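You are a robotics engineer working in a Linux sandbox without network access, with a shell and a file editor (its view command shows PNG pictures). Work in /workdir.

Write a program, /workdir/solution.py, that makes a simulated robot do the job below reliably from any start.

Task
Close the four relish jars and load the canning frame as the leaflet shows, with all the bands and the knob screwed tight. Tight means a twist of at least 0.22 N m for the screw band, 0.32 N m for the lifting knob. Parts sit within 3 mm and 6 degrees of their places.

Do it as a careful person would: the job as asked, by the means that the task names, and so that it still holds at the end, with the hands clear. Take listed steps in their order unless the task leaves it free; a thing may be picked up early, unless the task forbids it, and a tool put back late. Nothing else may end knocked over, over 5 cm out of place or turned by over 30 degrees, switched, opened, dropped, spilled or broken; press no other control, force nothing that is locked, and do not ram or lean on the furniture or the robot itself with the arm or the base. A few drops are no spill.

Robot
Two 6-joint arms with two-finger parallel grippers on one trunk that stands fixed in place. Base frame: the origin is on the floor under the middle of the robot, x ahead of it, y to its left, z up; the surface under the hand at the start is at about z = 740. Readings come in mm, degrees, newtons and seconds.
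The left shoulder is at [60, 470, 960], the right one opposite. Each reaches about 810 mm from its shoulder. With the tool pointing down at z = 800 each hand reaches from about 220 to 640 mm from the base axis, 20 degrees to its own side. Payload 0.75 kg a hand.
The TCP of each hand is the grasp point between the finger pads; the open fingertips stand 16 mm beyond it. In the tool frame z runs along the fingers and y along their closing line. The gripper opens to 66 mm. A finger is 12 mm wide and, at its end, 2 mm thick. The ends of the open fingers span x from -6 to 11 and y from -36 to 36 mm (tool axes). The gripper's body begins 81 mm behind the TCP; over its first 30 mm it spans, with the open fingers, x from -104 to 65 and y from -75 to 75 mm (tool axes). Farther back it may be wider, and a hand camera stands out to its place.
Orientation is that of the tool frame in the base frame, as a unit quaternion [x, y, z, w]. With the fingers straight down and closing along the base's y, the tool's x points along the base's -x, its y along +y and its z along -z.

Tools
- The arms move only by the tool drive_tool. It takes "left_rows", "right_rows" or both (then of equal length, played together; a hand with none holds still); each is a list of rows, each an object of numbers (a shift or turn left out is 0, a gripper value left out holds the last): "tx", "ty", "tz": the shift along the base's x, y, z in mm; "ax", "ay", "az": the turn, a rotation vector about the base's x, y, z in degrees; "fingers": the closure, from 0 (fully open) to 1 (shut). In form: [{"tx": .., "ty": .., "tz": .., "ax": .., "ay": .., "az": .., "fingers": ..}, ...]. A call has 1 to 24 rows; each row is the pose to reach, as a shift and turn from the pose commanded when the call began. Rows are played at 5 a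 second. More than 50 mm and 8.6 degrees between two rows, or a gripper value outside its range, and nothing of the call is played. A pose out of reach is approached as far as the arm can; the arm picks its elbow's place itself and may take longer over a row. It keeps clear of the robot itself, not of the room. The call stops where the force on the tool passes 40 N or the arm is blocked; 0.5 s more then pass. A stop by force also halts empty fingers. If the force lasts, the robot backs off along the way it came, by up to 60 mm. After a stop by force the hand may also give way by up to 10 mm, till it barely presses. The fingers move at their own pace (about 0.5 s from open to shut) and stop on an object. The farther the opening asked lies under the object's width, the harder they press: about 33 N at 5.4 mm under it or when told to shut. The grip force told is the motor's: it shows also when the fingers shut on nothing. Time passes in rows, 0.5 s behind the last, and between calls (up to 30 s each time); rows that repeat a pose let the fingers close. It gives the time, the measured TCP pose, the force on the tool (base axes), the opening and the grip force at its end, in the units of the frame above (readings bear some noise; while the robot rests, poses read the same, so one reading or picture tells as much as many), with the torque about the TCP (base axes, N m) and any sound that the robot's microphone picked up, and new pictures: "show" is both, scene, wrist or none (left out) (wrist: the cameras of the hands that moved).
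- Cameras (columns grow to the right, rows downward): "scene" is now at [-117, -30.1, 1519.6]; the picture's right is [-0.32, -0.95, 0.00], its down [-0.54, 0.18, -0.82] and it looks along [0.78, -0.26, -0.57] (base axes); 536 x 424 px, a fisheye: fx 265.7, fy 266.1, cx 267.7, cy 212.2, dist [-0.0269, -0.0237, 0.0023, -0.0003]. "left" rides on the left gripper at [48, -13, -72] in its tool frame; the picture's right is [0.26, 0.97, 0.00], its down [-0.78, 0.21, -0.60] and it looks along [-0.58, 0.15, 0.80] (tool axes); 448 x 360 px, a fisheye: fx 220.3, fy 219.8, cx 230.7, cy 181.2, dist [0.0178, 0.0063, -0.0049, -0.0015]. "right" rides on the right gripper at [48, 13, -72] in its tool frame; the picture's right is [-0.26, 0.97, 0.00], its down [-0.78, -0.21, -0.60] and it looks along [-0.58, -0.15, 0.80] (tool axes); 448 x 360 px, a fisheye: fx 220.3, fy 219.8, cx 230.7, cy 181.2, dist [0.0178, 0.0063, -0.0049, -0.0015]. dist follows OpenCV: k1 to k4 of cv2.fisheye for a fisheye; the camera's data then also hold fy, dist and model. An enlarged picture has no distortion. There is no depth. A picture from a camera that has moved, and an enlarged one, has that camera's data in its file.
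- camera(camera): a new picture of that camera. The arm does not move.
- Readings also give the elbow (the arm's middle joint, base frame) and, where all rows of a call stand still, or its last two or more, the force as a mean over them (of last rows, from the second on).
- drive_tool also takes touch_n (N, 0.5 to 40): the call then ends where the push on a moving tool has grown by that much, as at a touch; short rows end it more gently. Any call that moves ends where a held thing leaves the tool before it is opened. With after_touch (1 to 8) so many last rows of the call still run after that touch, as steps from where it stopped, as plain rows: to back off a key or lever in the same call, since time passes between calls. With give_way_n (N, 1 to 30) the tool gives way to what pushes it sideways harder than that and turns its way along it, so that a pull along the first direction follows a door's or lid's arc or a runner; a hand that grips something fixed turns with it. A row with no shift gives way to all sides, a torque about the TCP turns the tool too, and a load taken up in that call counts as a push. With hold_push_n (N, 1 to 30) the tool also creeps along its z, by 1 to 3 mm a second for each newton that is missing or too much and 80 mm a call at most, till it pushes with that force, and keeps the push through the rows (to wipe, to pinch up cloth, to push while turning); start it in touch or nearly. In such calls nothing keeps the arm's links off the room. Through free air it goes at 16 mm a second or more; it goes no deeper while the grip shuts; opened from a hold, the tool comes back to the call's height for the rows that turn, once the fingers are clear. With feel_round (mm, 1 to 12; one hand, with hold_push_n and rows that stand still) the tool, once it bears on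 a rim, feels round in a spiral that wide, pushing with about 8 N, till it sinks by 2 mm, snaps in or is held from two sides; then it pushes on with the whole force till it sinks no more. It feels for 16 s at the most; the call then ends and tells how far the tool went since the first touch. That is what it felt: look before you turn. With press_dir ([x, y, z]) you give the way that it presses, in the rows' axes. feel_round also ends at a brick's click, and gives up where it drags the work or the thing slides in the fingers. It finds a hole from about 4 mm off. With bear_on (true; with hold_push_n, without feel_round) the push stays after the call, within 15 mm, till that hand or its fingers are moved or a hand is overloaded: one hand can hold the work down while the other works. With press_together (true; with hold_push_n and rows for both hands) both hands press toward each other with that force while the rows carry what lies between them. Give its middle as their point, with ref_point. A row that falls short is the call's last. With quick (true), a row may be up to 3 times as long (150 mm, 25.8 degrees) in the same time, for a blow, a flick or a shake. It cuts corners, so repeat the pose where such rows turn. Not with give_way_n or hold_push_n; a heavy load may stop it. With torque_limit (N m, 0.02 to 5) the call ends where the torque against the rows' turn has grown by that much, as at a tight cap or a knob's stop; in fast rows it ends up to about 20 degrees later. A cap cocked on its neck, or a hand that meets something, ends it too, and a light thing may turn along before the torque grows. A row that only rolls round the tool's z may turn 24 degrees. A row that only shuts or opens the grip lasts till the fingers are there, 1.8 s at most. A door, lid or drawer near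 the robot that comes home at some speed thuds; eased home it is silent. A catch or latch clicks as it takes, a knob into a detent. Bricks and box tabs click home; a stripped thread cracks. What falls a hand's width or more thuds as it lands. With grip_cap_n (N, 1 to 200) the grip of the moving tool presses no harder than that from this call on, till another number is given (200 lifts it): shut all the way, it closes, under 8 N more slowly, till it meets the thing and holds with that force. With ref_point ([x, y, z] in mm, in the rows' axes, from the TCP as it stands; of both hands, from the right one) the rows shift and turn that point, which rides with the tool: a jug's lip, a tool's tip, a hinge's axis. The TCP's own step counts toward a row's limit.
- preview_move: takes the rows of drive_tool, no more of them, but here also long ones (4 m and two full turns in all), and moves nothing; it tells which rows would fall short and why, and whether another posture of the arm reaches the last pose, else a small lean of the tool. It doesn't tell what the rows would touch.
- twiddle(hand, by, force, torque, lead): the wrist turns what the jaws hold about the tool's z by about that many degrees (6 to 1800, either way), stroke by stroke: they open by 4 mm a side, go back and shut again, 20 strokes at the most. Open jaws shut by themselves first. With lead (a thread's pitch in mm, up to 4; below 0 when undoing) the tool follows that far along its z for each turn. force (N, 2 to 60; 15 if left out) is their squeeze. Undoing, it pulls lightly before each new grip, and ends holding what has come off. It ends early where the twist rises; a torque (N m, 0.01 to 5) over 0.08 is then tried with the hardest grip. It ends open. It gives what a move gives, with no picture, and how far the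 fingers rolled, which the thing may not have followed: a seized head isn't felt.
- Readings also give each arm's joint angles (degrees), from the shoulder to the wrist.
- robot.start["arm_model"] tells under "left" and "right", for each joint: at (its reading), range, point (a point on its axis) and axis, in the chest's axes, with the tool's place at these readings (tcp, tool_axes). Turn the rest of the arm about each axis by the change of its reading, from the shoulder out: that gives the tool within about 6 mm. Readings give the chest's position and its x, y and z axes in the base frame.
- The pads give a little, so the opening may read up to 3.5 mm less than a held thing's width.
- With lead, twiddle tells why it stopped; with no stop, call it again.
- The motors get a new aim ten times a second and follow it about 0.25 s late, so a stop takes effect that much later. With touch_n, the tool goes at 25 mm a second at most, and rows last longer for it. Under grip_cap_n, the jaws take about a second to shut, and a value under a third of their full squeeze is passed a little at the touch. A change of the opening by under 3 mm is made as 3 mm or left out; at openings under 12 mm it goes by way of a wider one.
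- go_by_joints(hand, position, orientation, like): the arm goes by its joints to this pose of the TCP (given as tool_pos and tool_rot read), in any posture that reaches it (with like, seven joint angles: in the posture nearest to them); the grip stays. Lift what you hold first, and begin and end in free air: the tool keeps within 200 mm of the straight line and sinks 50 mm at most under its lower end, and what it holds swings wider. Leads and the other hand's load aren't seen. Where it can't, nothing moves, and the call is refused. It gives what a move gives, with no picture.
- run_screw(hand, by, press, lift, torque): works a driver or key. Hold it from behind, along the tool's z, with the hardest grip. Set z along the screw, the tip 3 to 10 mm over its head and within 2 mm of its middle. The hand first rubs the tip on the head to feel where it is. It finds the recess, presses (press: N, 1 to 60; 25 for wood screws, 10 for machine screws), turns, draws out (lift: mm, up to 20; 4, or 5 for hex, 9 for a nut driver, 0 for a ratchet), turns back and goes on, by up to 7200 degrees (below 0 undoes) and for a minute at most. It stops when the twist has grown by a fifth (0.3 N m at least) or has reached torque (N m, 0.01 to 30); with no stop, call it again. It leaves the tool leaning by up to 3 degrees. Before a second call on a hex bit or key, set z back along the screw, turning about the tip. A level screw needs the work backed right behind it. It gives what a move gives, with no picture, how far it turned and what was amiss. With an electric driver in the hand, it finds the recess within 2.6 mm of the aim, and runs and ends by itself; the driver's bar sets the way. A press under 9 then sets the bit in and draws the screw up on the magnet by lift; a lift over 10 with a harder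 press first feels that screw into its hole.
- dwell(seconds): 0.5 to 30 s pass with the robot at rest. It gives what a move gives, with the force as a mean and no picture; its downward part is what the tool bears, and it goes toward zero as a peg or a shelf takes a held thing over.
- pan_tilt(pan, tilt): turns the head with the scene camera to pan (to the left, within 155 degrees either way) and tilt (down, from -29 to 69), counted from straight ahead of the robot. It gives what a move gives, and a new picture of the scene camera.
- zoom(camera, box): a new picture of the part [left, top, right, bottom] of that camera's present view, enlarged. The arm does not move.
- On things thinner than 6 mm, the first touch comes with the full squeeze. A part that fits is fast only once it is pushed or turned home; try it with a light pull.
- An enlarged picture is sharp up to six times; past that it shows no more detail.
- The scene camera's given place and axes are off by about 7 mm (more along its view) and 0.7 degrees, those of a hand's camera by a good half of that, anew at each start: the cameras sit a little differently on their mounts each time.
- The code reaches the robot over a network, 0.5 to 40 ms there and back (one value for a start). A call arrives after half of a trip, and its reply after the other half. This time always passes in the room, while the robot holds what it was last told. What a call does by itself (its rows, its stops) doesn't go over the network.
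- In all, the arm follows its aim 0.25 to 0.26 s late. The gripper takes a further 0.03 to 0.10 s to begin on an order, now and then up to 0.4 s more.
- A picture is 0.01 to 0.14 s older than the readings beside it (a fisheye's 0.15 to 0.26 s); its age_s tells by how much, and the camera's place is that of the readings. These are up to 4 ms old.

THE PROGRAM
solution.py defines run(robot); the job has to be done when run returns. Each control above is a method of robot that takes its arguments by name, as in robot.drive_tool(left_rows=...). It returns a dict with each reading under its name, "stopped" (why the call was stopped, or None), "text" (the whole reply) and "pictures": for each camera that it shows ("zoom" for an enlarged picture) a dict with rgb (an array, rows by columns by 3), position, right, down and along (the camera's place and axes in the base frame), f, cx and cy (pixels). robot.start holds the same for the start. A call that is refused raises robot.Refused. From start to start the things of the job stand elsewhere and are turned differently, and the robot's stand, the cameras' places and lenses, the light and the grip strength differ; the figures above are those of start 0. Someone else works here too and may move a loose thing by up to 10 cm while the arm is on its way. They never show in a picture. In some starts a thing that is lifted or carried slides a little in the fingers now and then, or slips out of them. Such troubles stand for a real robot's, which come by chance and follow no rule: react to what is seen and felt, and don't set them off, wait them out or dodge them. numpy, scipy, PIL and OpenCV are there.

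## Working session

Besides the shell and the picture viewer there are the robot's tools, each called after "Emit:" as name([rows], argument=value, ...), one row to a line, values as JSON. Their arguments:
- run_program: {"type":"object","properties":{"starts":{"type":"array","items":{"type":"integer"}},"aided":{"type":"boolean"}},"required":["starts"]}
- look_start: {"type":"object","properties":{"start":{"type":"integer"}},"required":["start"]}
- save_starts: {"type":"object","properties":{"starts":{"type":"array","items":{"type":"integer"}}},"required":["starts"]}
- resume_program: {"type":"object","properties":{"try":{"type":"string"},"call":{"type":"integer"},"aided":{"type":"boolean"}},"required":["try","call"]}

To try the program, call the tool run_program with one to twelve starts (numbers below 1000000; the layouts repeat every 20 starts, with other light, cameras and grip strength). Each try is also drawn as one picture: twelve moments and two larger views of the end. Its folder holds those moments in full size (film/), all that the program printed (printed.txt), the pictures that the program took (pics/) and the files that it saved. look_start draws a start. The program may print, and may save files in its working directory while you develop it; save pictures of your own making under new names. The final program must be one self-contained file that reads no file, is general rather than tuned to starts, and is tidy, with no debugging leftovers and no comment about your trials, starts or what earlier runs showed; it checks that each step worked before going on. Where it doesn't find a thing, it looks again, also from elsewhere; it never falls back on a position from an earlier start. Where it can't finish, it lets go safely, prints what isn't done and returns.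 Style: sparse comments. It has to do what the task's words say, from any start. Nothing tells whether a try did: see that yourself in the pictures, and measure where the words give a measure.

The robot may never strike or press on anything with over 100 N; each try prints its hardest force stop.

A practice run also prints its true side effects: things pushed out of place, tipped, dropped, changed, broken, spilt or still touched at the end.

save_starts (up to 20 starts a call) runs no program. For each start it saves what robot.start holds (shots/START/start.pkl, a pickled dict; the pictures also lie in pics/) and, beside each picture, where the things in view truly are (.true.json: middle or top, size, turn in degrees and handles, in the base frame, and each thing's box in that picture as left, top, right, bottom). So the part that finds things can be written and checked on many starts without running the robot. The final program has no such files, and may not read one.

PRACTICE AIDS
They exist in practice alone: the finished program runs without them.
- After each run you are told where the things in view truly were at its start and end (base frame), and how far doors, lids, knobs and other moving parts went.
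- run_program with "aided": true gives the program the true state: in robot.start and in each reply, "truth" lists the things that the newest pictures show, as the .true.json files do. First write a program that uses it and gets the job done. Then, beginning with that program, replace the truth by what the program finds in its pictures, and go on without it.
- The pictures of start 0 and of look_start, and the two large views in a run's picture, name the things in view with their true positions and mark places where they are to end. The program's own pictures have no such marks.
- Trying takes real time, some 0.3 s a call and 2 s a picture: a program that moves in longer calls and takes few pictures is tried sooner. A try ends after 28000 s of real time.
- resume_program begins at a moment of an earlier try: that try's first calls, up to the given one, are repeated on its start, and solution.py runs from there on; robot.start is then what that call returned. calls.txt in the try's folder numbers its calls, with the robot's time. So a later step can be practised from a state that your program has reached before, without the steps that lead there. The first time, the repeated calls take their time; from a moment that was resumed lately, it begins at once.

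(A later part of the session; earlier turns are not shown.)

```bash
cd /workdir && cat src/a_geom.py src/b_shapes.py
```

```text
from functools import lru_cache
from typing import NamedTuple

import cv2
import numpy as np
from scipy.optimize import least_squares
from scipy.spatial.transform import Rotation

TABLE = 740.0
UP = np.array([0.0, 0.0, 1.0])


# ---------------------------------------------------------------- geometry

def rot(vector):
    return cv2.Rodrigues(np.radians(np.array(vector, float)))[0]


def rotvec(R):
    return np.degrees(Rotation.from_matrix(R).as_rotvec())


def frame(p=(0, 0, 0), R=None):
    T = np.eye(4)
    T[:3, 3] = p
    if R is not None:
        T[:3, :3] = R
    return T


def standing(x, y, z=TABLE, yaw=0.0):
    return frame((x, y, z), rot((0, 0, yaw)))


def up(T, height):
    return frame(T[:3, 3] + height * UP, T[:3, :3])


def inv(T):
    return frame(-T[:3, :3].T @ T[:3, 3], T[:3, :3].T)


def apply(T, P):
    return np.asarray(P, float) @ T[:3, :3].T + T[:3, 3]


def unit(v):
    return v / np.maximum(np.linalg.norm(v, axis=-1, keepdims=True), 1e-9)


def norm(v):
    return float(np.linalg.norm(v))


def nudged(T, step):
    """The frame shifted (mm) and turned about its origin (degrees), in outer axes."""
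    return frame(T[:3, 3] + step[:3], rot(step[3:]) @ T[:3, :3])


def offset(T, origin):
    return np.r_[T[:3, 3] - origin[:3, 3], rotvec(T[:3, :3] @ origin[:3, :3].T)]


def yaw_of(T):
    return float(np.degrees(np.arctan2(T[1, 0] - T[0, 1], T[0, 0] + T[1, 1])))


def upright(T, z):
    return standing(T[0, 3], T[1, 3], z, yaw_of(T))


def tilt_of(T):
    return float(np.degrees(np.arccos(np.clip(T[2, 2], -1, 1))))


def wrap(angle, period=360.0):
    return (angle + period / 2) % period - period / 2


def bearing(v):
    return float(np.degrees(np.arctan2(v[1], v[0])))


def heading(angle):
    return np.array([np.cos(np.radians(angle)), np.sin(np.radians(angle)), 0.0])


def line(start, end, shift, turn):
    """Poses from just after start up to end, in steps no longer than these."""
    way = offset(end, start)
    n = int(max(1, np.ceil(norm(way[:3]) / shift), np.ceil(norm(way[3:]) / turn)))
    return [nudged(start, way * k / n) for k in range(1, n + 1)]


def pointing(facing, lean=0.0, roll=0.0):
    """The tool's axes: fingers down, leaning toward that bearing, and rolled about themselves."""
    return rot((0, 0, facing)) @ rot((0, 180 - lean, 0)) @ rot((0, 0, roll))


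def camera_pose(picture):
    axes = np.array([picture["right"], picture["down"], picture["along"]]).T
    return frame(picture["position"], Rotation.from_matrix(axes).as_matrix())

# ---------------------------------------------------------------- the parts' shapes

GROUND, METAL, BLUE, GLASS, YELLOW, RED, WHITE, GOLD, BLACK, SHADE, WOOD = range(11)
COLOURS = np.array([(1, 1, 1), (1.2, 1.1, 1.08), (.35, .48, .8), (1.12, 1.25, 1.18), (1.35, 1.1, .3),
                    (1.35, .45, .35), (1.9, 1.8, 1.7), (1.15, .88, .35), (.33, .3, .3), (.5, .5, .48), (1.2, .85, .55)])


def circle(r, z, x=0.0, y=0.0, n=72):
    a = (np.arange(n) + .5) * 2 * np.pi / n
    c, s = np.cos(a), np.sin(a)
    return np.c_[x + r * c, y + r * s, np.full(n, z)], np.c_[-s, c, 0 * a]


def segment(a, b, n):
    a, b = np.array(a, float), np.array(b, float)
    return a + np.outer((np.arange(n) + .5) / n, b - a), np.tile(unit(b - a), (n, 1))


def flanks(eye, r, z0, z1, n):
    """The two outlines of an upright cylinder as seen from the eye."""
    spread = np.degrees(np.arccos(min(1.0, r / max(norm(eye[:2]), 1e-6))))
    sides = [r * heading(bearing(eye) + s * spread) for s in (-1, 1)]
    return [segment(p + z0 * UP, p + z1 * UP, n) for p in sides]


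def fourfold(curves):
    turns = [rot((0, 0, 90 * k)).T for k in range(4)]
    return [(P @ R, D @ R) for R in turns for P, D in curves]


class Shape:
    """Edges and materials of a part; its origin is the middle of its underside."""
    GRAIN = 0.2

    def __init__(self, radius, height, sections, curves, cylinders=(), solid=None):
        self.radius, self.height, self.cylinders, self.solid = radius, height, cylinders, solid
        self.curves = curves
        self.grid = np.zeros((int(height / self.GRAIN) + 3, int(radius / self.GRAIN) + 3), np.uint8)
        for material, outline in sections:
            if len(outline) == 4 and np.isscalar(outline[0]):
                r0, r1, z0, z1 = outline
                outline = [(r0, z0), (r1, z0), (r1, z1), (r0, z1)]
            corners = np.round((np.array(outline) / self.GRAIN + (0, 1)) * 16).astype(np.int32)
            cv2.fillPoly(self.grid, [corners], material, shift=4)

    def edges(self, eye):
        curves = self.curves + [c for wall in self.cylinders for c in flanks(eye, *wall)]
        return np.vstack([c[0] for c in curves]), np.vstack([c[1] for c in curves])

    def material(self, P):
        rows = np.clip(P[..., 2] / self.GRAIN + 1.5, 0, self.grid.shape[0] - 1).astype(int)
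        cols = np.minimum(np.hypot(P[..., 0], P[..., 1]) / self.GRAIN + .5, self.grid.shape[1] - 1).astype(int)
        found = self.grid[rows, cols]
        if self.solid:
            found = np.maximum(found, self.solid(P[..., 0], np.abs(P[..., 1]), P[..., 2]))
        return found


def square(half, z):
    return fourfold([segment((half, -half, z), (half, half, z), 24)])


def base_solid(x, y, z):
    out = np.maximum(np.abs(x), y)
    return BLUE * ((out < 85) & (z > 0) & (z < 15.5) & ((z < 4) | (out > 82)))


def plate_solid(x, y, z):
    return METAL * ((np.maximum(np.abs(x), y) < 81) & (z > 28.5) & (z < 30) & (np.hypot(x, y) > 4.6)
                    & (np.hypot(np.abs(x) - PITCH, y - PITCH) > 28.8))


def cross_solid(x, y, z):
    return METAL * ((np.maximum(np.abs(x), y) < 84.2) & (np.minimum(np.abs(x), y) < 8) & (z > 0) & (z < 1.5)
                    & (np.hypot(x, y) > 4.8))


def rails_solid(x, y, z):
    return WOOD * ((np.abs(np.abs(x) - 11) < 3) & (y < 144) & (z > 0) & (z < 8))


def finger_shape(gap):
    """Both fingers, with the origin between their tips."""
    tip = np.array([(-2, 0, 0), (8.5, 0, 0), (8.5, .1, 0), (-2, .1, 0)])
    root = np.array([(-13.5, 2.9, -36), (19.1, 2.9, -36), (16.2, 13.9, -36), (-13.5, 13.9, -36)])

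    def solid(x, y, z):
        t = -z / 36
        across = (y - gap / 2 - 2.9 * t) / (.1 + 10.9 * np.maximum(t, 0))
        return BLACK * ((t > 0) & (t < 1.6) & (across > 0) & (across < 1) & (x > -2 - 11.5 * t)
                        & (x < 8.5 + (10.6 - 2.9 * across) * t))

    curves = []
    for mirror in ((1, 1, 1), (1, -1, 1)):
        a, b = ((P + (0, gap / 2, 0)) * mirror for P in (tip, root))
        curves += [segment(a[k], b[k], 20) for k in range(4)] + [segment(a[k], a[k + 1], 6) for k in (0, 2)]
    return Shape(80, 1, [], curves, solid=solid)


PITCH = 41.0
SQUARE = ("base", "plate", "cross")
SHAPES = {
    "base": Shape(121, 118, [(METAL, (0, 4.1, 4, 116))],
                  square(85, 0) + square(85, 15.5) + fourfold([segment((85, 85, 0), (85, 85, 15.5), 3)])
                  + [circle(4.1, 116, n=16)], [(4.1, 10, 106, 24)], base_solid),
    "plate": Shape(115, 50, [(METAL, (4.6, 9.9, 30, 50)), (SHADE, (0, 4.6, 30, 48))],
                   square(81, 28.5) + square(81, 30) + [circle(r, 49.7, n=30) for r in (4.6, 9.9)]
                   + fourfold([circle(28.8, z, PITCH, PITCH, 36) for z in (28.5, 30)]),
                   [(9.9, 30, 50, 6)], plate_solid),
    "jar": Shape(29, 75, [(GLASS, [(0, 0), (28.2, 0), (28.2, 54.3), (23.7, 65), (23.7, 71.4), (19.3, 71.4),
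                                   (19.3, 75), (17.05, 75), (17.05, 50), (0, 50)]),
                          (YELLOW, (27.2, 28.2, 4, 52.5)), (SHADE, (17.05, 17.65, 66.2, 74.4)),
                          (YELLOW, (0, 17.75, 40, 66.2))],
                 [circle(*c) for c in ((28.2, 4), (28.2, 52.5), (28.2, 54.3), (23.7, 71.4), (17.05, 74.4),
                                       (16.9, 66.2), (19.3, 74.4))], [(28.2, 6, 52.5, 14), (23.7, 65, 71.4, 3)]),
    "ring": Shape(24, 4, [(RED, (19.7, 23.6, 0, 4))], [circle(r, z) for r in (19.7, 23.6) for z in (.4, 3.6)]),
    "lid": Shape(24, 12, [(WHITE, [(0, 0), (16, 0), (16, 6.5), (23.4, 6.5), (23.4, 11.5), (22.7, 12), (0, 12)])],
                 [circle(23.4, 6.5), circle(23.4, 11.5)], [(23.4, 6.5, 11.5, 3)]),
    "band": Shape(28, 19, [(GOLD, [(24, 0), (26.8, 0), (26.8, 18.4), (26.3, 19), (17.85, 19), (17.85, 16.5),
                                   (24, 16.5)]), (SHADE, (0, 23.8, 0, .5))],
                  [circle(*c) for c in ((26.8, .2), (26.8, 18.4), (17.85, 18.6), (17.85, 16.5))],
                  [(26.8, 0, 18.4, 8)]),
    "cross": Shape(90, 18, [(METAL, (4.8, 11, 0, 18)), (SHADE, (0, 4.8, 0, 16))],
                   fourfold([segment((14, y, z), (84.2, y, z), 14) for y in (-8, 8) for z in (0, 1.5)]
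                            + [segment((84.2, -8, z), (84.2, 8, z), 4) for z in (0, 1.5)])
                   + [circle(r, 17.7, n=30) for r in (4.8, 11)], [(11, 1.5, 18, 6)], cross_solid),
    "knob": Shape(20, 24, [(BLACK, [(0, 0), (9.5, 0), (9.5, 12), (18.2, 12), (18.2, 19.5), (14.8, 24), (0, 24)])],
                  [circle(9.5, 0, n=40), circle(18.2, 12), circle(18.2, 19.5), circle(14.8, 24)],
                  [(18.2, 12, 19.5, 5), (9.5, 0, 12, 4)]),
    "rails": Shape(145, 8, [], [segment((x, -144, z), (x, 144, z), 60) for x in (-14, -8, 8, 14) for z in (0, 8)]
                   + [segment((x - 3, y, 8), (x + 3, y, 8), 6) for x in (-11, 11) for y in (-144, 144)],
                   solid=rails_solid),
}


# ---------------------------------------------------------------- keeping clear

class Bulk:
    """The room a thing takes: upright tubes (r0, r1, z0, z1) and boxes (two corners)."""

    def __init__(self, tubes=(), boxes=()):
        self.tubes, self.boxes = tubes, np.array(boxes, float).reshape(-1, 2, 3)
        self.radius = max([t[1] for t in tubes] + [norm(np.abs(b[:, :2]).max(0)) for b in self.boxes])
        rims = [circle(r, z, n=int(r) + 6)[0] for _, r, *heights in tubes for z in heights]
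        self.points = np.vstack(rims + [lattice(*b, 12) for b in self.boxes if self.radius < 150] + [(0, 0, 0)])

    def distance(self, P):
        r, z = np.hypot(P[:, 0], P[:, 1]), P[:, 2]
        gaps = [(np.maximum(r - r1, r0 - r if r0 else -r1), np.maximum(z0 - z, z - z1)) for r0, r1, z0, z1 in self.tubes]
        gaps += [np.maximum(low - P, P - high).T for low, high in self.boxes]
        return min(float(np.min(np.linalg.norm(np.maximum(g, 0), axis=0) + np.minimum(np.max(g, 0), 0))) for g in gaps)


def lattice(low, high, step):
    ticks = [np.linspace(a, b, int(np.ceil((b - a) / step)) + 1) for a, b in zip(low, high)]
    return np.stack(np.meshgrid(*ticks), -1).reshape(-1, 3)


@lru_cache(maxsize=None)
def hand_points(opening):
    """Points on the fingers, the camera and the gripper's body, in the tool's frame."""
    depth = (-81, -45, -20, 16)
    fingers = []
    for z in np.linspace(-81, 16, 21):
        x0, x1, y0, y1 = (np.interp(z, depth, v) for v in ((-32, -28, -14, -2.5), (32, 29, 19, 9), (3, 3, 2.5, 0),
                                                           (36, 23, 14, 1.5)))
        fingers.append(lattice((x0, y0, z), (x1, y1, z), 8) + (0, opening / 2, 0))
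    fingers = np.vstack(fingers)
    return np.vstack([fingers, fingers * (1, -1, 1), lattice((32, -32, -81), (66, 32, -62), 10),
                      lattice((-104, -75, -81), (65, 75, -81), 11), lattice((-110, -75, -130), (65, 75, -105), 30)])


# The rails are the landmark of the table: its top, the leaflet and the wall are given from their middle.
TOP = np.array([(-80, -630), (370, 470)])
BULKS = {
    "base": Bulk([(0, 4.1, 0, 118)], [[(-85, -85, 0), (85, 85, 15.5)]]),
    "plate": Bulk([(0, 9.9, 30, 50)], [[(-81, -81, 0), (81, 81, 30)]]),
    "jar": Bulk([(0, 28.2, 0, 57), (0, 23.7, 57, 75)]),
    "ring": Bulk([(19.7, 23.6, 0, 4)]),
    "lid": Bulk([(0, 16.5, 0, 6), (0, 23.4, 6, 12)]),
    "band": Bulk([(0, 26.8, 0, 19)]),
    "cross": Bulk([(0, 11, 0, 18)], [[(-84.2, -8, 0), (84.2, 8, 2)], [(-8, -84.2, 0), (8, 84.2, 2)]]),
    "knob": Bulk([(0, 9.5, 0, 12), (0, 18.2, 12, 24)]),
    "rails": Bulk([], [[(x - 3, -144, 0), (x + 3, 144, 8)] for x in (-11, 11)] + [[(366, -1500, 0), (600, 1500, 900)]]
                  + [[(293 + z / 7, -300, z), (400, 140, z + 105)] for z in (0, 105, 210)]),
}


def clearance(P, parts, enough=40.0):
    """How far these points stay from the parts, up to a distance that is enough."""
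    low, high = P[:, :2].min(0), P[:, :2].max(0)
    for part in parts:
        bulk, middle = BULKS[part.kind], part.at[:2]
        if norm(np.clip(middle, low, high) - middle) < bulk.radius + enough + 20:
            enough = min(enough, bulk.distance(apply(inv(part.pose), P)))
    return enough
```

```bash
cd /workdir && cat src/c_vision.py
```

```text
# ---------------------------------------------------------------- fitting shapes to pictures

class Part:
    def __init__(self, kind, pose, shape=None):
        self.kind, self.pose = kind, pose
        self.shape = shape or SHAPES[kind]
        self.level, self.on, self.done = TABLE, None, False

    @property
    def at(self):
        return self.pose[:3, 3]


class View:
    """A picture, scaled so that the table is neutral grey, and the camera's pose."""

    def __init__(self, picture, grey=None):
        self.rgb = cv2.GaussianBlur(picture["rgb"].astype(np.float32), (0, 0), .7)
        if grey is not None:
            self.rgb /= np.float32(grey)
        self.size = np.array(self.rgb.shape[1::-1])
        self.focal = np.array([picture["f"], picture.get("fy", picture["f"])])
        self.centre = np.array([picture["cx"], picture["cy"]])
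        self.dist = picture.get("dist")
        self.pose = camera_pose(picture)
        self.clear = cv2.erode((picture["rgb"].max(2) > 6).astype(np.uint8), np.ones((5, 5), np.uint8),
                               borderValue=0)

    @property
    def eye(self):
        return self.pose[:3, 3]

    def pixels(self, P):
        P = (P - self.eye) @ self.pose[:3, :3]
        if self.dist is None:
            scale = 1 / np.maximum(P[..., 2], 1e-3)
        else:
            r = np.maximum(np.hypot(P[..., 0], P[..., 1]), 1e-6)
            t = np.minimum(np.arctan2(r, P[..., 2]), 1.5)
            scale = t * np.polyval(np.r_[self.dist[::-1], 1], t * t) / r
        return P[..., :2] * scale[..., None] * self.focal + self.centre

    def box(self, point, radius):
        half = int(np.clip(radius / norm(point - self.eye) * self.focal[0], 30, 150))
        middle = np.clip(self.pixels(np.array(point, float)), half, self.size - half).astype(int)
        return [*(middle - half).tolist(), *(middle + half).tolist()]

    def sample(self, uv, image=None):
        uv = np.clip(uv, -9, 9999).astype(np.float32)
        return cv2.remap(self.rgb if image is None else image, uv[..., 0], uv[..., 1], cv2.INTER_LINEAR)

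    def faces(self, part):
        r, h = part.shape.radius * .7, part.shape.height
        P = apply(part.pose, [(0, 0, 0), (0, 0, h), (r, 0, h), (-r, 0, h), (0, r, h), (0, -r, h)])
        return bool(self.shows(self.pixels(P)[None]).any())

    def hide(self, corners):
        """Leaves out what lies behind the hull of these points."""
        t = np.linspace(0, 1, 7)[:, None, None, None]
        uv = self.pixels((corners[:, None] * t + corners * (1 - t)).reshape(-1, 3))
        cv2.fillConvexPoly(self.clear, cv2.convexHull(np.clip(uv, -3000, 3000).astype(np.int32)), 0)

    def shows(self, uv):
        return self.sample(uv.reshape(-1, uv.shape[-2], 2), self.clear).reshape(uv.shape[:-1]) > 0


def first_hits(eye, P, parts):
    """Material, owner and depth beyond P of what the rays from the eye through P meet."""
    rays = unit(P - eye)
    material, owner, depth = np.zeros(len(P), int), np.full(len(P), -1), np.full(len(P), 1e3)
    for k, part in enumerate(parts):
        shape = part.shape
        to_middle = apply(part.pose, (0, 0, shape.height / 2)) - P
        reach, abreast = np.hypot(shape.radius, shape.height / 2), np.sum(to_middle * rays, 1)
        near = np.flatnonzero((np.linalg.norm(np.cross(to_middle, rays), axis=1) < reach) & (abreast < reach + 90))
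        if not len(near):
            continue
        depths = np.c_[abreast[near, None] + np.arange(-reach, reach, 1.4), np.tile(np.arange(-10, 10, .5), (len(near), 1))]
        start, way = apply(inv(part.pose), P[near]), rays[near] @ part.pose[:3, :3]
        met = shape.material(start[:, None] + way[:, None] * depths[..., None])
        depths[(met == 0) | (depths < -np.linalg.norm(P[near] - eye, axis=1)[:, None])] = 1e3
        first = np.arange(len(near)), depths.argmin(1)
        nearer = depths[first] < depth[near]
        i = near[nearer]
        material[i], owner[i], depth[i] = met[first][nearer], k, depths[first][nearer]
    return material, owner, depth


class Outline:
    """The edge points of a part that a view should show, and the colour step at each."""

    def __init__(self, view, part, others=(), every=1):
        self.view, self.part = view, part
        parts = [part] + [p for p in others if p is not part]
        local, along = part.shape.edges(apply(inv(part.pose), view.eye))
        shown = np.flatnonzero(view.shows(view.pixels(apply(part.pose, local))[None])[0])[::every]
        local, along = local[shown], along[shown]
        P = apply(part.pose, local)
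        side = unit(np.cross(P - view.eye, along @ part.pose[:3, :3].T))
        (m0, o0, d0), (m1, o1, d1) = (first_hits(view.eye, P + s * .4 * side, parts) for s in (1, -1))
        keep = (np.where(d0 < d1, o0, o1) == 0) & (np.minimum(d0, d1) < 4) & (np.maximum(d0, d1) > -1) & (m0 != m1)
        step = (COLOURS[m0] - COLOURS[m1])[keep]
        hue = step - step.mean(1, keepdims=True)
        tinted = np.linalg.norm(hue, axis=1) > .25
        step[tinted] = hue[tinted] + .15 * (step - hue)[tinted]
        self.cue = unit(step)
        self.either_way = (np.maximum(m0, m1)[keep] <= GLASS) & (m0[keep] != BLUE) & (m1[keep] != BLUE)
        self.cue[self.either_way] = 3 ** -.5
        self.local, self.along, self.side = local[keep], along[keep], side[keep] @ part.pose[:3, :3]

    def __len__(self):
        return len(self.local)

    def project(self):
        pose, view = self.part.pose, self.view
        P = apply(pose, self.local)
        uv = view.pixels(P)
        slope = np.stack([view.pixels(P + .1 * e) - uv for e in np.eye(3)], 2) * 10
        tangent = unit(np.einsum("nij,nj->ni", slope, self.along @ pose[:3, :3].T))
        normal = tangent[:, ::-1] * (1, -1)
        gain = np.einsum("ni,nij->nj", normal, slope)
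        sign = np.sign(np.sum(gain * (self.side @ pose[:3, :3].T), 1))[:, None]
        return P, uv, normal * sign, gain * sign

    def strength(self, ahead, behind):
        rise = np.sum((ahead - behind) * self.cue[:, None], 2) / ((ahead + behind).mean(2) / 2 + .25)
        return np.where(self.either_way[:, None], np.abs(rise), rise)

    def measure(self, span):
        """For each point, how many pixels off its edge lies, and how distinct it is."""
        P, uv, normal, gain = self.project()
        steps = np.arange(-span - 2, span + 3.)
        spots = uv[:, None] + normal[:, None] * steps[:, None]
        colours, shown = self.view.sample(spots), self.view.shows(spots)
        rise = np.sum((colours[:, 2:] - colours[:, :-2]) * self.cue[:, None], 2)
        rise /= colours.mean((1, 2))[:, None] + .25
        rise = np.where(self.either_way[:, None], np.abs(rise), rise) * shown[:, 1:-1]
        peak = (rise[:, 1:-1] >= rise[:, :-2]) & (rise[:, 1:-1] > rise[:, 2:])
        best = (rise[:, 1:-1] * peak * np.exp(-.5 * (steps[2:-2] / span) ** 2)).argmax(1)
        n = np.arange(len(P))
        a, b, c = (rise[n, best + k] for k in range(3))
        off = steps[best + 2] + np.clip(.5 * (c - a) / np.maximum(2 * b - a - c, 1e-6), -.5, .5)
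        return P, gain, off, np.clip(b * peak[n, best] / .08 - .25, 0, 1)

    def support(self):
        """The share of the points that lie on an edge of the right kind."""
        if len(self) < 8:
            return 0.0
        _, _, off, clarity = self.measure(4)
        return float(np.mean(clarity * (np.abs(off) < 1.5)))

    def scores(self, shifts, width):
        """Edge evidence for the part moved by each of the shifts."""
        P, _, normal, _ = self.project()
        uv = self.view.pixels(P[:, None] + shifts)
        image = cv2.GaussianBlur(self.view.rgb, (0, 0), .6 * width)
        ahead, behind = (self.view.sample(uv + s * width * normal[:, None], image) for s in (1, -1))
        return np.mean(np.tanh(self.strength(ahead, behind) / .25) * self.view.shows(uv), 0)


def square_grid(half, step):
    ticks = np.arange(-half, half + step / 2, step)
    x, y = np.meshgrid(ticks, ticks)
    return np.c_[x.ravel(), y.ravel(), np.zeros(x.size)]


def seek(view, part, others, half):
    """The level shift, up to half either way, that lays the part best on the picture."""
    outline = Outline(view, part, others)
    if len(outline) < 8:
        return np.zeros(3), 0.0
    step = max(1.0, half / 14)
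    shifts = square_grid(half, step)
    width = max(1.5, step * view.focal[0] / norm(part.at - view.eye))
    scores = outline.scores(shifts, width) - .07 * np.linalg.norm(shifts, axis=1) / half
    return shifts[scores.argmax()], float(scores.max())


def fit(views, loose, others=(), spans=(8, 6, 4, 3, 2, 2)):
    """Moves parts and views till the parts' edges lie on the pictures' edges.

    loose maps each to its prior: a pose and the spread of its six coordinates.
    Returns the outlines and the covariance that is left."""
    column = {thing: slice(6 * k, 6 * k + 6) for k, thing in enumerate(loose)}
    stiffness = np.concatenate([1 / np.square(np.array(spread, float)) for _, spread in loose.values()])
    parts = [p for p in loose if isinstance(p, Part)]
    scene = parts + [p for p in others if p not in loose]
    outlines, hessian = [], np.diag(stiffness)
    for turn, span in enumerate(spans):
        if turn in (0, len(spans) // 2):
            outlines = [Outline(v, p, scene) for v in views for p in parts if v.faces(p)]
            outlines = [o for o in outlines if len(o) > 5]
        if not outlines:
            break
        rows, offs, weights = [], [], []
        for o in outlines:
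            P, gain, off, clarity = o.measure(span)
            row = np.zeros((len(P), len(stiffness)))
            row[:, column[o.part]] = np.c_[gain, np.radians(np.cross(P - o.part.at, gain))]
            if o.view in column:
                row[:, column[o.view]] = -np.c_[gain, np.radians(np.cross(P - o.view.eye, gain))]
            rows.append(row), offs.append(off), weights.append(clarity)
        A, off, clarity = np.vstack(rows), np.concatenate(offs), np.concatenate(weights)
        strayed = np.concatenate([offset(thing.pose, prior[0]) for thing, prior in loose.items()])
        step = np.zeros(len(stiffness))
        for scale in np.array([.8, .5, .35, .3]) * span:
            w = clarity / (1 + ((off - A @ step) / scale) ** 2) ** 2 / max(1.0, span / 3) ** 2
            hessian = A.T @ (A * w[:, None]) + np.diag(stiffness)
            step = np.linalg.solve(hessian, A.T @ (w * off) - stiffness * strayed)
        for thing in loose:
            thing.pose = nudged(thing.pose, step[column[thing]])
    return outlines, np.linalg.inv(hessian)


def agreement(outlines, part):
    """The share of a part's edge points that the pictures bear out."""
    own = [o for o in outlines if o.part is part]
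    return sum(o.support() * len(o) for o in own) / max(sum(len(o) for o in own), 25)


def resting(part, aside, rise):
    """The prior of a part whose place is known to within so much; only a loose ring may lie aslant."""
    if part.kind == "ring" and not part.on:
        return part.pose, (aside, aside, 3, 10, 10, .1)
    return upright(part.pose, part.level), (aside, aside, rise, rise / 4, rise / 4, 5)


def likely_places(views, kind, area, count):
    """Poses within an area at which the pictures most resemble a part, best first."""
    radius = SHAPES[kind].radius
    step, half = (2.0, 60) if radius < 50 else (4.0, 112)
    yaws = np.arange(-45, 45, 6) if kind in SQUARE else [0]
    shifts, found = square_grid(half, step), []
    for middle in lattice(*(np.c_[area + [[half], [-half]], [TABLE + 5 * (kind == "ring")] * 2]), 2 * half):
        view = min(views, key=lambda v: norm(v.pixels(middle) / v.size - .5))
        width = max(1.5, .8 * step * view.focal[0] / norm(middle - view.eye))
        for yaw in yaws:
            outline = Outline(view, Part(kind, standing(*middle, yaw)), every=3 if kind in SQUARE else 2)
            if len(outline) > 15:
                scores = outline.scores(shifts, width)
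                found += [(scores[k], standing(*(middle + shifts[k]), yaw)) for k in np.argsort(-scores)[:40]]
    places = []
    for _, pose in sorted(found, key=lambda f: -f[0]):
        if all(norm((pose - other)[:2, 3]) > .7 * min(radius, 40) for other in places):
            places.append(pose)
            if len(places) == count:
                break
    return places
```

```bash
cd /workdir && cat src/d_arm.py
```

```text
# ---------------------------------------------------------------- the arms

class Trouble(Exception):
    """A step did not come out as it should."""


class Arm:
    """One arm: its true kinematics, and moves that allow for sag and friction in the joints."""
    JOINTS = [0, 1, 3, 4, 5, 6]
    FRICTION = np.array([.14, 1.15, .35, .15, .2, .2])
    STIFFNESS = np.array([40, 55, 55, 6, 12, 6])
    FINGERTIPS = frame((0, 0, 16))
    FINGER = np.array([(-2.8, -.7, 16.8), (9.3, -.7, 16.8), (9.3, 1.2, 16.8), (-2.8, 1.2, 16.8),
                       (-28, 2, -55), (29, 2, -45), (26, 24, -45), (-28, 26, -55)])

    def __init__(self, robot, side):
        self.robot, self.side = robot, side
        self.sign = 1 if side == "left" else -1
        model, chest = robot.start["arm_model"][side], np.array(robot.start["chest position"])
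        self.q_model = np.array(model["at"])[self.JOINTS]
        self.pivots = np.array(model["point"])[self.JOINTS] + chest
        self.axes = unit(np.array(model["axis"])[self.JOINTS])
        self.tool = frame(model["tcp"] + chest, Rotation.from_matrix(np.array(model["tool_axes"]).T).as_matrix())
        self.shoulder = chest + (60, 470 * self.sign, 0)
        self.errors = np.zeros(15)
        self.read(robot.start)
        self.command, self.sense = self.reading, np.zeros(6)
        self.lens = View(robot.start["pictures"][side])
        self.mount = inv(self.reading) @ self.lens.pose
        self.grey, self.held, self.grip, self.parked = None, None, None, False
        self.expected, self.spread = np.zeros(15), np.r_[[2.5] * 6, 3, 3, 2, 4, 4, 4, .45, .45, .45]

    def chain(self, q):
        """The tool's pose at these joint angles, and its change per degree of each."""
        T, axes, points = np.eye(4), [], []
        for turn, axis, point in zip(q - self.q_model, self.axes, self.pivots):
            turn = rot(axis * turn)
            axes.append(T[:3, :3] @ axis), points.append(apply(T, point))
            T = T @ frame(point - turn @ point, turn)
        T = T @ self.tool
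        return T, np.c_[np.radians(np.cross(axes, T[:3, 3] - points)), axes].T

    def solve(self, T, q):
        for _ in range(40):
            now, slope = self.chain(q)
            miss = offset(T, now)
            if np.abs(miss).max() < 2e-3:
                return q
            step = np.linalg.solve(slope.T @ slope + 1e-4 * np.eye(6), slope.T @ miss)
            q = q + step * min(1, 12 / np.abs(step).max())
        raise Trouble("a pose is out of reach")

    def read(self, reply):
        value = lambda name: reply[f"{self.side}_{name}"]
        self.reading = frame(value("tool_pos"), Rotation.from_quat(value("tool_rot")).as_matrix())
        self.q = self.solve(self.reading, np.array(value("joint angles"))[self.JOINTS])
        self.gap, self.squeeze = value("finger_gap"), value("finger_force")
        self.force, self.moment = np.array(value("wrist_force")), np.array(value("moment"))
        self.pose = self.true_pose(self.q, self.errors)

    def true_pose(self, q, errors):
        return frame(errors[6:9]) @ self.chain(q + errors[:6])[0]

    def camera(self, q, mount, errors):
        slip = nudged(self.FINGERTIPS, errors[9:]) @ inv(self.FINGERTIPS)
        return self.true_pose(q, errors) @ slip @ mount

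    def picture(self, point=None, radius=0.0):
        """The hand camera's whole view, or an enlargement of what lies round a point."""
        if point is None:
            picture = self.robot.camera(camera=self.side)["pictures"][self.side]
        else:
            self.lens.pose = self.camera(self.q, self.mount, self.errors)
            picture = self.robot.zoom(camera=self.side, box=self.lens.box(point, radius))["pictures"]["zoom"]
        view = View(picture, self.grey)
        view.owner, view.q, view.mount = self, self.q, inv(self.reading) @ view.pose
        view.pose = self.camera(view.q, view.mount, self.errors)
        return view

    def hide_fingers(self, view, gap):
        hand = self.true_pose(view.q, self.errors)
        for side in (1, -1):
            view.hide(apply(hand, (self.FINGER + (0, gap / 2, 0)) * (1, side, 1)))
        return view

    def find_fingers(self, views):
        """Learns how the camera sits on the hand from where the open fingers show."""
        for view in views:
            view.rgb = view.rgb.mean(2, keepdims=True).repeat(3, 2) / np.float32(np.percentile(view.rgb, 75))
            view.pose = inv(self.FINGERTIPS) @ view.mount
        fingers = Part("fingers", np.eye(4), finger_shape(66))
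        for half, step, width in ((15, 1.5, 5), (3, .75, 2.5)):
            shifts = np.vstack([square_grid(half, step) + z * UP for z in np.arange(-half, half + .1, step)])
            scores = sum(Outline(view, fingers).scores(shifts, width) for view in views)
            fingers.pose = frame(fingers.at + shifts[scores.argmax()])
        outlines, _ = fit(views, {fingers: (np.eye(4), (5, 5, 5, .05, .05, .05))}, spans=(5, 4, 3, 3, 2, 2))
        note("fingers", -fingers.at, [round(o.support(), 2) for o in outlines])
        if outlines and max(o.support() for o in outlines) > .45:
            self.errors[9:12] = self.expected[9:12] = -fingers.at
            self.spread[9:12] = .4, .4, .5

    def joints_for(self, T, near):
        return self.solve(frame(-self.errors[6:9]) @ T, near + self.errors[:6]) - self.errors[:6]

    @property
    def tip(self):
        """The point that fine moves steer: the underside of what is held, or else between the fingertips."""
        return apply(self.grip, (0, 0, 29 * (self.held.kind == "plate"))) if self.held else self.FINGERTIPS[:3, 3]

    @property
    def at(self):
        return apply(self.pose, self.tip)

    def points(self, opening=None):
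        hand = hand_points(round(self.gap if opening is None else opening))
        return np.vstack([hand, apply(self.grip, BULKS[self.held.kind].points)]) if self.held else hand

    @property
    def q_command(self):
        return self.solve(self.command, self.q)

    def sag(self, T):
        return np.array([0, .0028 * norm((T[:3, 3] - self.shoulder)[:2]), .4, 0, 0, 0])

    def call(self, name, **arguments):
        try:
            reply = getattr(self.robot, name)(**arguments)
        except self.robot.Refused as refusal:
            raise Trouble(str(refusal))
        self.read(reply)
        return reply

    def jump(self, T):
        """Goes by the joints through free air; this also tells the commanded pose exactly."""
        self.call("go_by_joints", hand=self.side, position=T[:3, 3].tolist(),
                  orientation=Rotation.from_matrix(T[:3, :3]).as_quat().tolist())
        self.command, self.sense = T, np.zeros(6)

    def drive(self, commands, fingers=None, **options):
        """Plays commanded poses, one a row."""
        poses = []
        for T in commands:
            last = poses[-1] if poses else self.command
            rolls_only = norm((inv(last) @ T - np.eye(4))[:3, 2:]) < 1e-4
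            poses += line(last, T, 48, 23.5 if rolls_only else 8.4)
        for first in range(0, len(poses), 24):
            rows = [dict(zip(("tx", "ty", "tz", "ax", "ay", "az"), offset(T, self.command).tolist()))
                    for T in poses[first:first + 24]]
            if fingers is not None:
                rows[0]["fingers"] = float(fingers)
            reply = self.call("drive_tool", **{f"{self.side}_rows": rows}, **options)
            if reply["stopped"] or "out of reach" in reply["text"]:
                self.command, self.sense = self.reading, np.zeros(6)
                raise Trouble(reply["stopped"] or "a pose is out of reach")
            self.command = poses[first:first + 24][-1]
        return reply

    def follow(self, path, rest=1, **options):
        """Leads the true tool along these poses, each joint being pulled just past its friction."""
        q, commands = self.q, []
        for T in path:
            q, before = self.joints_for(T, q), q
            self.sense = np.where(np.abs(q - before) > .02, np.sign(q - before), self.sense)
            commands.append(self.chain(q - self.sag(T) + self.FRICTION * self.sense)[0])
        return self.drive(commands + commands[-1:] * rest, **options)

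    def angles(self, T):
        """The elbow-up posture for a pose: bearing, upper arm, elbow and the three wrist angles; and the stretch."""
        wrist = apply(T, (0, 0, -200)) - self.shoulder
        stretch, rise = norm(wrist), np.arctan2(norm(wrist[:2]), wrist[2])
        upper, fore = (np.arccos(np.clip((stretch ** 2 + a * a - b * b) / (2 * stretch * a), -1, 1))
                       for a, b in ((305.8, 300), (300, 305.8)))
        M = pointing(bearing(wrist), 180 - np.degrees(rise + fore)).T @ T[:3, :3]
        swing = np.arctan2(M[1, 2], M[0, 2])
        spin = np.arctan2(M[2, 1], -M[2, 0])
        bent = np.degrees([rise - upper, upper + fore, swing, np.arccos(np.clip(M[2, 2], -1, 1)), spin])
        return np.r_[bearing(wrist), bent], stretch

    def strain(self, T, slack=0):
        """How awkward a pose is; infinite where the arm can't work, or with slack, can't pass."""
        (_, _, _, swing, pitch, spin), stretch = self.angles(T)
        if not (230 < stretch < 584 + 11 * slack and abs(swing) < 75 + 35 * slack and 14 - 6 * slack < pitch < 115
                and abs(spin) < 166 + 8 * slack):
            return np.inf
        return (swing / 55) ** 2 + (spin / 150) ** 2 + max(0, 30 - pitch) ** 2 / 150 + max(0, stretch - 560) ** 2 / 400

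    def drawn_in(self, T):
        """The pose, moved toward the shoulder as far as is needed to reach it."""
        wrist = apply(T, (0, 0, -200)) - self.shoulder
        excess = norm(wrist[:2]) - np.sqrt(max(590 ** 2 - wrist[2] ** 2, 1))
        return frame(-max(0, excess) * unit(wrist * (1, 1, 0))) @ T

    def path(self, start, end, pace):
        """A straight line on which a level load stays level; it turns the way round that the wrist allows."""
        turn = frame(R=end[:3, :3] @ start[:3, :3].T)
        tilt = rotvec(rot((0, 0, -yaw_of(turn))) @ turn[:3, :3])
        shift, paths = end[:3, 3] - start[:3, 3], []
        for yaw in yaw_of(turn), yaw_of(turn) - np.copysign(360, yaw_of(turn)):
            n = int(max(1, np.ceil(norm(shift) / pace), np.ceil(np.hypot(yaw, norm(tilt)) / 7.5)))
            turned = lambda t: rot((0, 0, t * yaw)) @ rot(t * tilt) @ start[:3, :3]
            paths.append([self.drawn_in(frame(start[:3, 3] + t * shift, turned(t))) for t in np.arange(1, n + 1) / n])
            if n < 3 or self.passes(paths[-1]):
                return paths[-1]
        return paths[0]

    def passes(self, path):
        return all(self.strain(T, 1) < np.inf for T in path)

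    def move(self, T, pace=25.0, **options):
        return self.follow(self.path(self.pose, T, pace), **options)

    def nudge(self, step, rows=1, **options):
        """Turns the joints by this much; those that are not to turn are eased so that they do not creep."""
        sense = np.sign(step) * (np.abs(step) > .02)
        q = self.q_command + .8 * self.FRICTION * (sense - self.sense)
        self.sense = sense
        return self.drive([self.chain(q + step * k / rows)[0] for k in range(1, rows + 1)], **options)

    def steps_for(self, down, aside):
        """The joint turns for a small move: the whole arm for its height, waist and wrist for its place."""
        slope = self.chain(self.q)[1]
        step = np.linalg.solve(slope.T @ slope + 1e-3 * np.eye(6), slope.T @ [0, 0, -down, 0, 0, 0])
        step[[0, 4]] += np.linalg.solve(slope[:2, [0, 4]], aside[:2])
        return step

    def settle(self, point, within=.4, height=2.0, tries=8):
        """Corrects the place of a tool that is nearly there."""
        for _ in range(tries):
            miss = point - self.at
            if norm(miss[:2]) < within and abs(miss[2]) < height:
                break
            self.nudge(self.steps_for(-.7 * miss[2] * (abs(miss[2]) > height), .8 * miss))
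        return norm((point - self.at)[:2])

    def lower(self, point, pace=3.0, press=4.0):
        """Goes down to a point in short corrected steps; tells whether it got there or bears on something."""
        behind = 0.0
        while self.at[2] > point[2] + .4:
            before, miss = self.at[2], point - self.at
            down = min(max(pace, -miss[2] / 2.5), -miss[2])
            self.nudge(self.steps_for(down, .7 * miss), rows=1 + int(down / 5))
            sunk = before - self.at[2]
            behind = max(0.0, behind + down - 1.5 * sunk)
            if behind > press and self.force[2] > 4.5 or behind > 18:
                return False
        return True

    def load(self, force, gain=.8, roll=0.0):
        """Comes nearer to feeling this force, by giving each joint its share of what is lacking."""
        lack = self.force - force
        lack *= gain * min(1, 14 / max(norm(lack), 1))
        step = self.chain(self.q)[1][:3].T @ (lack * (.6, .6, 1)) / self.STIFFNESS
        self.drive([self.chain(self.q_command + step)[0] @ frame(R=rot((0, 0, roll)))])

    def bear(self, newtons, tries=8):
        """Presses straight down with this force."""
        for _ in range(tries):
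            if abs(self.force[2] - newtons) < 2.5 and norm(self.force[:2]) < 5:
                break
            self.load(newtons * UP)

    def wiggle(self, radius, turn):
        pivot = frame(self.at)
        self.drive([frame(radius * heading(a)) @ pivot @ standing(0, 0, 0, turn * heading(a / 2)[1]) @ inv(pivot)
                    @ self.command for a in range(0, 720, 45)] + [self.command])

    def set_fingers(self, opening, rows=3, **options):
        self.nudge(np.zeros(6), rows, fingers=np.clip(1 - opening / 66, 0, 1), **options)

    def roll(self, degrees):
        self.drive([self.command @ frame(R=rot((0, 0, degrees)))])

    def relax(self):
        """Takes all load off the joints where they stand."""
        self.jump(self.chain(self.q - self.sag(self.pose))[0])
```

```bash
cd /workdir && cat src/e_bench.py
```

```text
# ---------------------------------------------------------------- the cameras' picture of the table

class Head:
    """The scene camera."""

    def __init__(self, robot):
        self.robot, self.grey, self.lens = robot, None, None
        self.errors, self.expected, self.spread = np.zeros(6), np.zeros(6), np.array([7, 7, 7, .7, .7, .7])

    def face_table(self, tilt):
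        self.lens = View(self.robot.pan_tilt(pan=0, tilt=tilt)["pictures"]["scene"])
        self.grey = table_grey(self.lens)

    def camera(self, q, mount, errors):
        return nudged(mount, errors)

    def picture(self, point, radius):
        reply = self.robot.zoom(camera="scene", box=self.lens.box(point, radius))
        view = View(reply["pictures"]["zoom"], self.grey)
        view.owner, view.q, view.mount = self, None, view.pose
        view.pose = self.camera(None, view.mount, self.errors)
        return view

    def tiles(self):
        return [self.picture(np.array([520, y, TABLE]), 235) for y in (435, 145, -145, -435)]


def table_grey(view):
    spots = square_grid(400, 10) * (.3, 1, 0) + (540, 0, TABLE)
    uv = view.pixels(spots)[None]
    colours = view.sample(uv)[0][view.shows(uv)[0]]
    tint = np.ptp(colours, axis=1) / colours.max(1)
    return np.median(colours[tint <= np.median(tint)], 0)


def tune(views, covariance):
    """Sets the errors of the cameras' owners so that they explain where the views were taken from."""
    owners = list({v.owner: None for v in views})
    cuts = np.cumsum([len(o.errors) for o in owners])[:-1]
    wobble = np.concatenate([(.5, .5, .5, .15, .15, .15) if v.q is not None else (.1, .1, .1, .03, .03, .03)
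                             for v in views])
    whiten = np.linalg.inv(np.linalg.cholesky(covariance + np.diag(wobble ** 2)))
    expected, spread = (np.concatenate(x) for x in zip(*[(o.expected, o.spread) for o in owners]))

    def misses(x):
        errors = dict(zip(owners, np.split(x, cuts)))
        off = np.concatenate([offset(v.pose, v.owner.camera(v.q, v.mount, errors[v.owner])) for v in views])
        return np.r_[whiten @ off, (x - expected) / spread]

    best = least_squares(misses, np.concatenate([o.errors for o in owners]), loss="soft_l1", f_scale=2,
                         diff_step=None, max_nfev=12)
    for owner, errors in zip(owners, np.split(best.x, cuts)):
        owner.errors = errors


def align(view, parts, pivot, turns, half):
    """Lays a view whose pose is only roughly known on the parts; gives the share of edges that agree."""
    start = view.pose
    near = [p for p in parts if view.faces(p) and norm(p.at - view.eye) < 430]
    outlines = [o for o in (Outline(view, p, parts) for p in near) if len(o) > 8]
    if len(outlines) < 2:
        return 0.0
    shifts, best = square_grid(half, 2.5), (-1, start)
    for turn in turns:
        view.pose = nudged(frame(pivot), np.array([0, 0, 0, 0, 0, turn])) @ frame(-pivot) @ start
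        scores = sum(o.scores(shifts, 2.5) * len(o) ** .5 for o in outlines)
        if scores.max() > best[0]:
            best = scores.max(), frame(-shifts[scores.argmax()]) @ view.pose
    view.pose = best[1]
    copies = [Part(p.kind, p.pose) for p in near]
    loose = {p: (p.pose, (1.2, 1.2, .3 + 1.5 * (p.kind == "ring"), .1, .1, 1)) for p in copies}
    outlines, _ = fit([view], {**loose, view: (start, (12, 12, 8, 5, 5, 5))}, spans=(9, 8, 6, 4, 3, 3, 2, 2))
    return float(np.mean([o.support() for o in outlines])) if outlines else 0.0


class Bench:
    """What stands where, as far as the cameras have shown."""
    COUNTS = {"base": 1, "jar": 4, "band": 4, "knob": 1, "ring": 4, "plate": 1, "lid": 4, "cross": 1}
    VIEWPOINTS = [(480, 28, 0), (420, 42, -70), (570, 16, -30), (560, 38, 40), (400, 14, 90), (500, 30, 150)]

    def __init__(self, robot):
        self.robot = robot
        self.left, self.right = self.arms = Arm(robot, "left"), Arm(robot, "right")
        self.head, self.parts = Head(robot), []

    def of(self, kind):
        return [p for p in self.parts if p.kind == kind]

    def one(self, kind):
        if not self.of(kind):
            raise Trouble(f"no {kind} is to be seen")
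        return self.of(kind)[0]

    def loose(self, kind):
        return [p for p in self.of(kind) if not p.on]

    def stack(self, root):
        return [root] + [q for p in self.parts if p.on is root for q in self.stack(p)]

    def shift(self, root, motion):
        for part in self.stack(root):
            part.pose = motion @ part.pose

    @property
    def top(self):
        return self.one("rails").at[:2] + TOP

    def ready(self, arm):
        return frame((420, 380 * arm.sign, 1020), pointing(-14 * arm.sign))

    def park(self, arm):
        if not arm.parked:
            arm.jump(frame((200, 700 * arm.sign, 1050), pointing(58 * arm.sign)))
            arm.parked = True

    def use(self, arm):
        self.park(self.right if arm is self.left else self.left)
        if arm.parked:
            arm.jump(self.ready(arm))
            arm.parked = False

    def measure(self, views, part, aside, root=None, held=None):
        """Fits a part, moves what it is fixed to along with it, and tells how well its edges agree."""
        before = part.pose
        loose = {part: resting(part, aside, .1 if views[0].owner is self.head else 1.2)}
        if held:
            loose[held] = held.pose, (1.5, 1.5, 1.5, 1, 1, 1)
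        outlines, _ = fit(views, loose, self.parts, spans=(10, 8, 6, 4, 3, 3, 2, 2))
        note("measure", part, before, outlines, views, held and loose[held][0])
        share, motion, part.pose = agreement(outlines, part), part.pose @ inv(before), before
        if share > .4:
            self.shift(root or part, motion)
        return share

    def find(self, views, kind, count, area):
        """Adds those of the likeliest places to the parts that bear a closer look."""
        for pose in likely_places(views, kind, area, count + 6):
            part = Part(kind, pose)
            if count and self.measure(views, part, 10) > .55 and clearance(
                    apply(part.pose, BULKS[kind].points), [p for p in self.parts if p.kind != "rails"]) > -6:
                self.parts.append(part)
                count -= 1

    def find_frame(self, views):
        base = self.one("base")
        for pose in [base.pose] + likely_places(views, "base", self.top, 3):
            turn = wrap(yaw_of(pose) - yaw_of(base.pose), 90)
            motion = standing(*pose[:3, 3], yaw_of(base.pose) + turn) @ inv(base.pose)
            self.shift(base, motion)
            if self.measure(views, base, 10) > .5:
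                return
            self.shift(base, inv(motion))

    def take_stock(self, views):
        """Confirms the parts that are still where they were, and searches for the others."""
        if not self.of("rails"):
            self.find(views, "rails", 1, np.array([(250, -150), (560, 350)]))
        for part in [p for p in self.parts if p.kind != "rails" and not p.on]:
            if any(v.faces(part) for v in views) and self.measure(views, part, 6) < .5:
                if len(self.stack(part)) > 1:
                    self.find_frame(views)
                else:
                    self.parts.remove(part)
        for kind, count in self.COUNTS.items():
            if len(self.of(kind)) < count:
                self.find(views, kind, count - len(self.of(kind)), self.top)
        note("stock", [len(self.of(kind)) for kind in self.COUNTS])

    def survey(self):
        for arm in self.arms:
            self.park(arm)
        tiles = self.head.tiles()
        self.take_stock(tiles)
        return tiles

    def sweep(self, arm):
        """Leads the open hand over its half of the table, and halts at each viewpoint."""
        self.use(arm)
        for reach, turn, roll in self.VIEWPOINTS:
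            facing = -turn * arm.sign
            place = arm.shoulder * (1, 1, 0) + reach * heading(facing) + (950 if reach < 540 else 925) * UP
            arm.move(frame(place, pointing(facing, max(0, reach - 540) / 3, roll * arm.sign)), 40, fingers=0)
            yield arm.picture()
        arm.move(self.ready(arm), 40)

    def search_by_hand(self, kind):
        for arm in self.arms:
            for view in list(self.sweep(arm)):
                missing = self.COUNTS[kind] - len(self.of(kind))
                if missing:
                    self.find([arm.hide_fingers(view, 66)], kind, missing, self.top)

    def look_round(self, arm):
        pictures, fingers, matched = [], [], []
        for view in self.sweep(arm):
            pictures.append(view)
            if len(pictures) % 2 == 0:
                fingers.append(arm.picture(apply(arm.pose, (3, 0, 12)), 46))
        arm.find_fingers(fingers)
        for view in pictures:
            view.pose = arm.camera(view.q, view.mount, arm.errors)
            arm.hide_fingers(view, 66)
        arm.grey = np.median([table_grey(view) for view in pictures], 0)
        for view in pictures:
            view.rgb /= np.float32(arm.grey)
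            view.pose = arm.camera(view.q, view.mount, arm.errors)
            search = ((-1.5, 0, 1.5), 15) if matched else (np.arange(-8, 9, 2), 40)
            share = align(view, self.parts, arm.true_pose(view.q, arm.errors)[:3, 3], *search)
            note("align", arm.side, round(share, 2), offset(view.pose, arm.camera(view.q, view.mount, arm.errors)))
            if share > .6:
                matched.append(view)
                tune(matched, np.diag(np.tile(np.square((2, 2, 1.5, .5, .5, .5)), len(matched))))
        if len(matched) < 3:
            raise Trouble(f"the {arm.side} hand's camera could not be matched with the table")
        return matched

    def calibrate(self, tiles):
        """Learns from the parts on the table where the hands and cameras truly are."""
        views = tiles + self.look_round(self.right) + self.look_round(self.left)
        loose = {v: (v.pose, (40, 40, 40, 10, 10, 10)) for v in views}
        loose.update({p: (p.pose, (30, 30, 3, 8, 8, .1)) if p.kind == "ring"
                      else (upright(p.pose, TABLE), (30, 30, .05, .05, .05, 20)) for p in self.parts})
        _, covariance = fit(views, loose, spans=(6, 4, 4, 3, 3, 2))
        n = 6 * len(views)
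        tune(views, covariance[:n, :n])
        for view in views:
            loose[view] = view.owner.camera(view.q, view.mount, view.owner.errors), (.5, .5, .5, .15, .15, .15)
        fit(views, loose, spans=(3, 2))
        for arm in self.arms:
            arm.pose = arm.true_pose(arm.q, arm.errors)
        note("calibrated", np.max([np.abs(offset(view.pose, loose[view][0])) for view in views], 0))

    def look(self, arm, part, half=0, aside=3.0, root=None, point=None, radius=None):
        """Measures a part, and with it the held one, in an enlarged picture of the hand's camera."""
        point = apply(part.pose, (0, 0, .6 * part.shape.height)) if point is None else point
        view = arm.hide_fingers(arm.picture(point, radius or 1.5 * part.shape.radius + 10), arm.gap)
        if arm.held:
            arm.held.pose = arm.pose @ arm.grip
        step = seek(view, part, self.parts, half)[0] if half else np.zeros(3)
        self.shift(root or part, frame(step))
        share = self.measure([view], part, aside, root, arm.held)
        if arm.held:
            arm.grip = inv(arm.pose) @ arm.held.pose
        if share < .4:
            self.shift(root or part, frame(-step))
            raise Trouble(f"the {part.kind} is not where it was")

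    def check_grip(self, arm):
        """Measures how the part lies in the fingers."""
        part = arm.held
        part.pose = expected = arm.pose @ arm.grip
        middle = apply(part.pose, (0, 0, .6 * part.shape.height))
        view = arm.hide_fingers(arm.picture(middle, 1.5 * part.shape.radius + 10), arm.gap)
        tilt = 10 if part.kind == "ring" else 4
        outlines, _ = fit([view], {part: (expected, (2, 2, 2, tilt, tilt, 3))}, self.parts, (16, 12, 8, 6, 4, 3, 2, 2))
        note("grip", part, expected, outlines, [view], None)
        if agreement(outlines, part) < .4:
            raise Trouble(f"the {part.kind} does not lie in the fingers as it should")
        arm.grip = inv(arm.pose) @ part.pose
```

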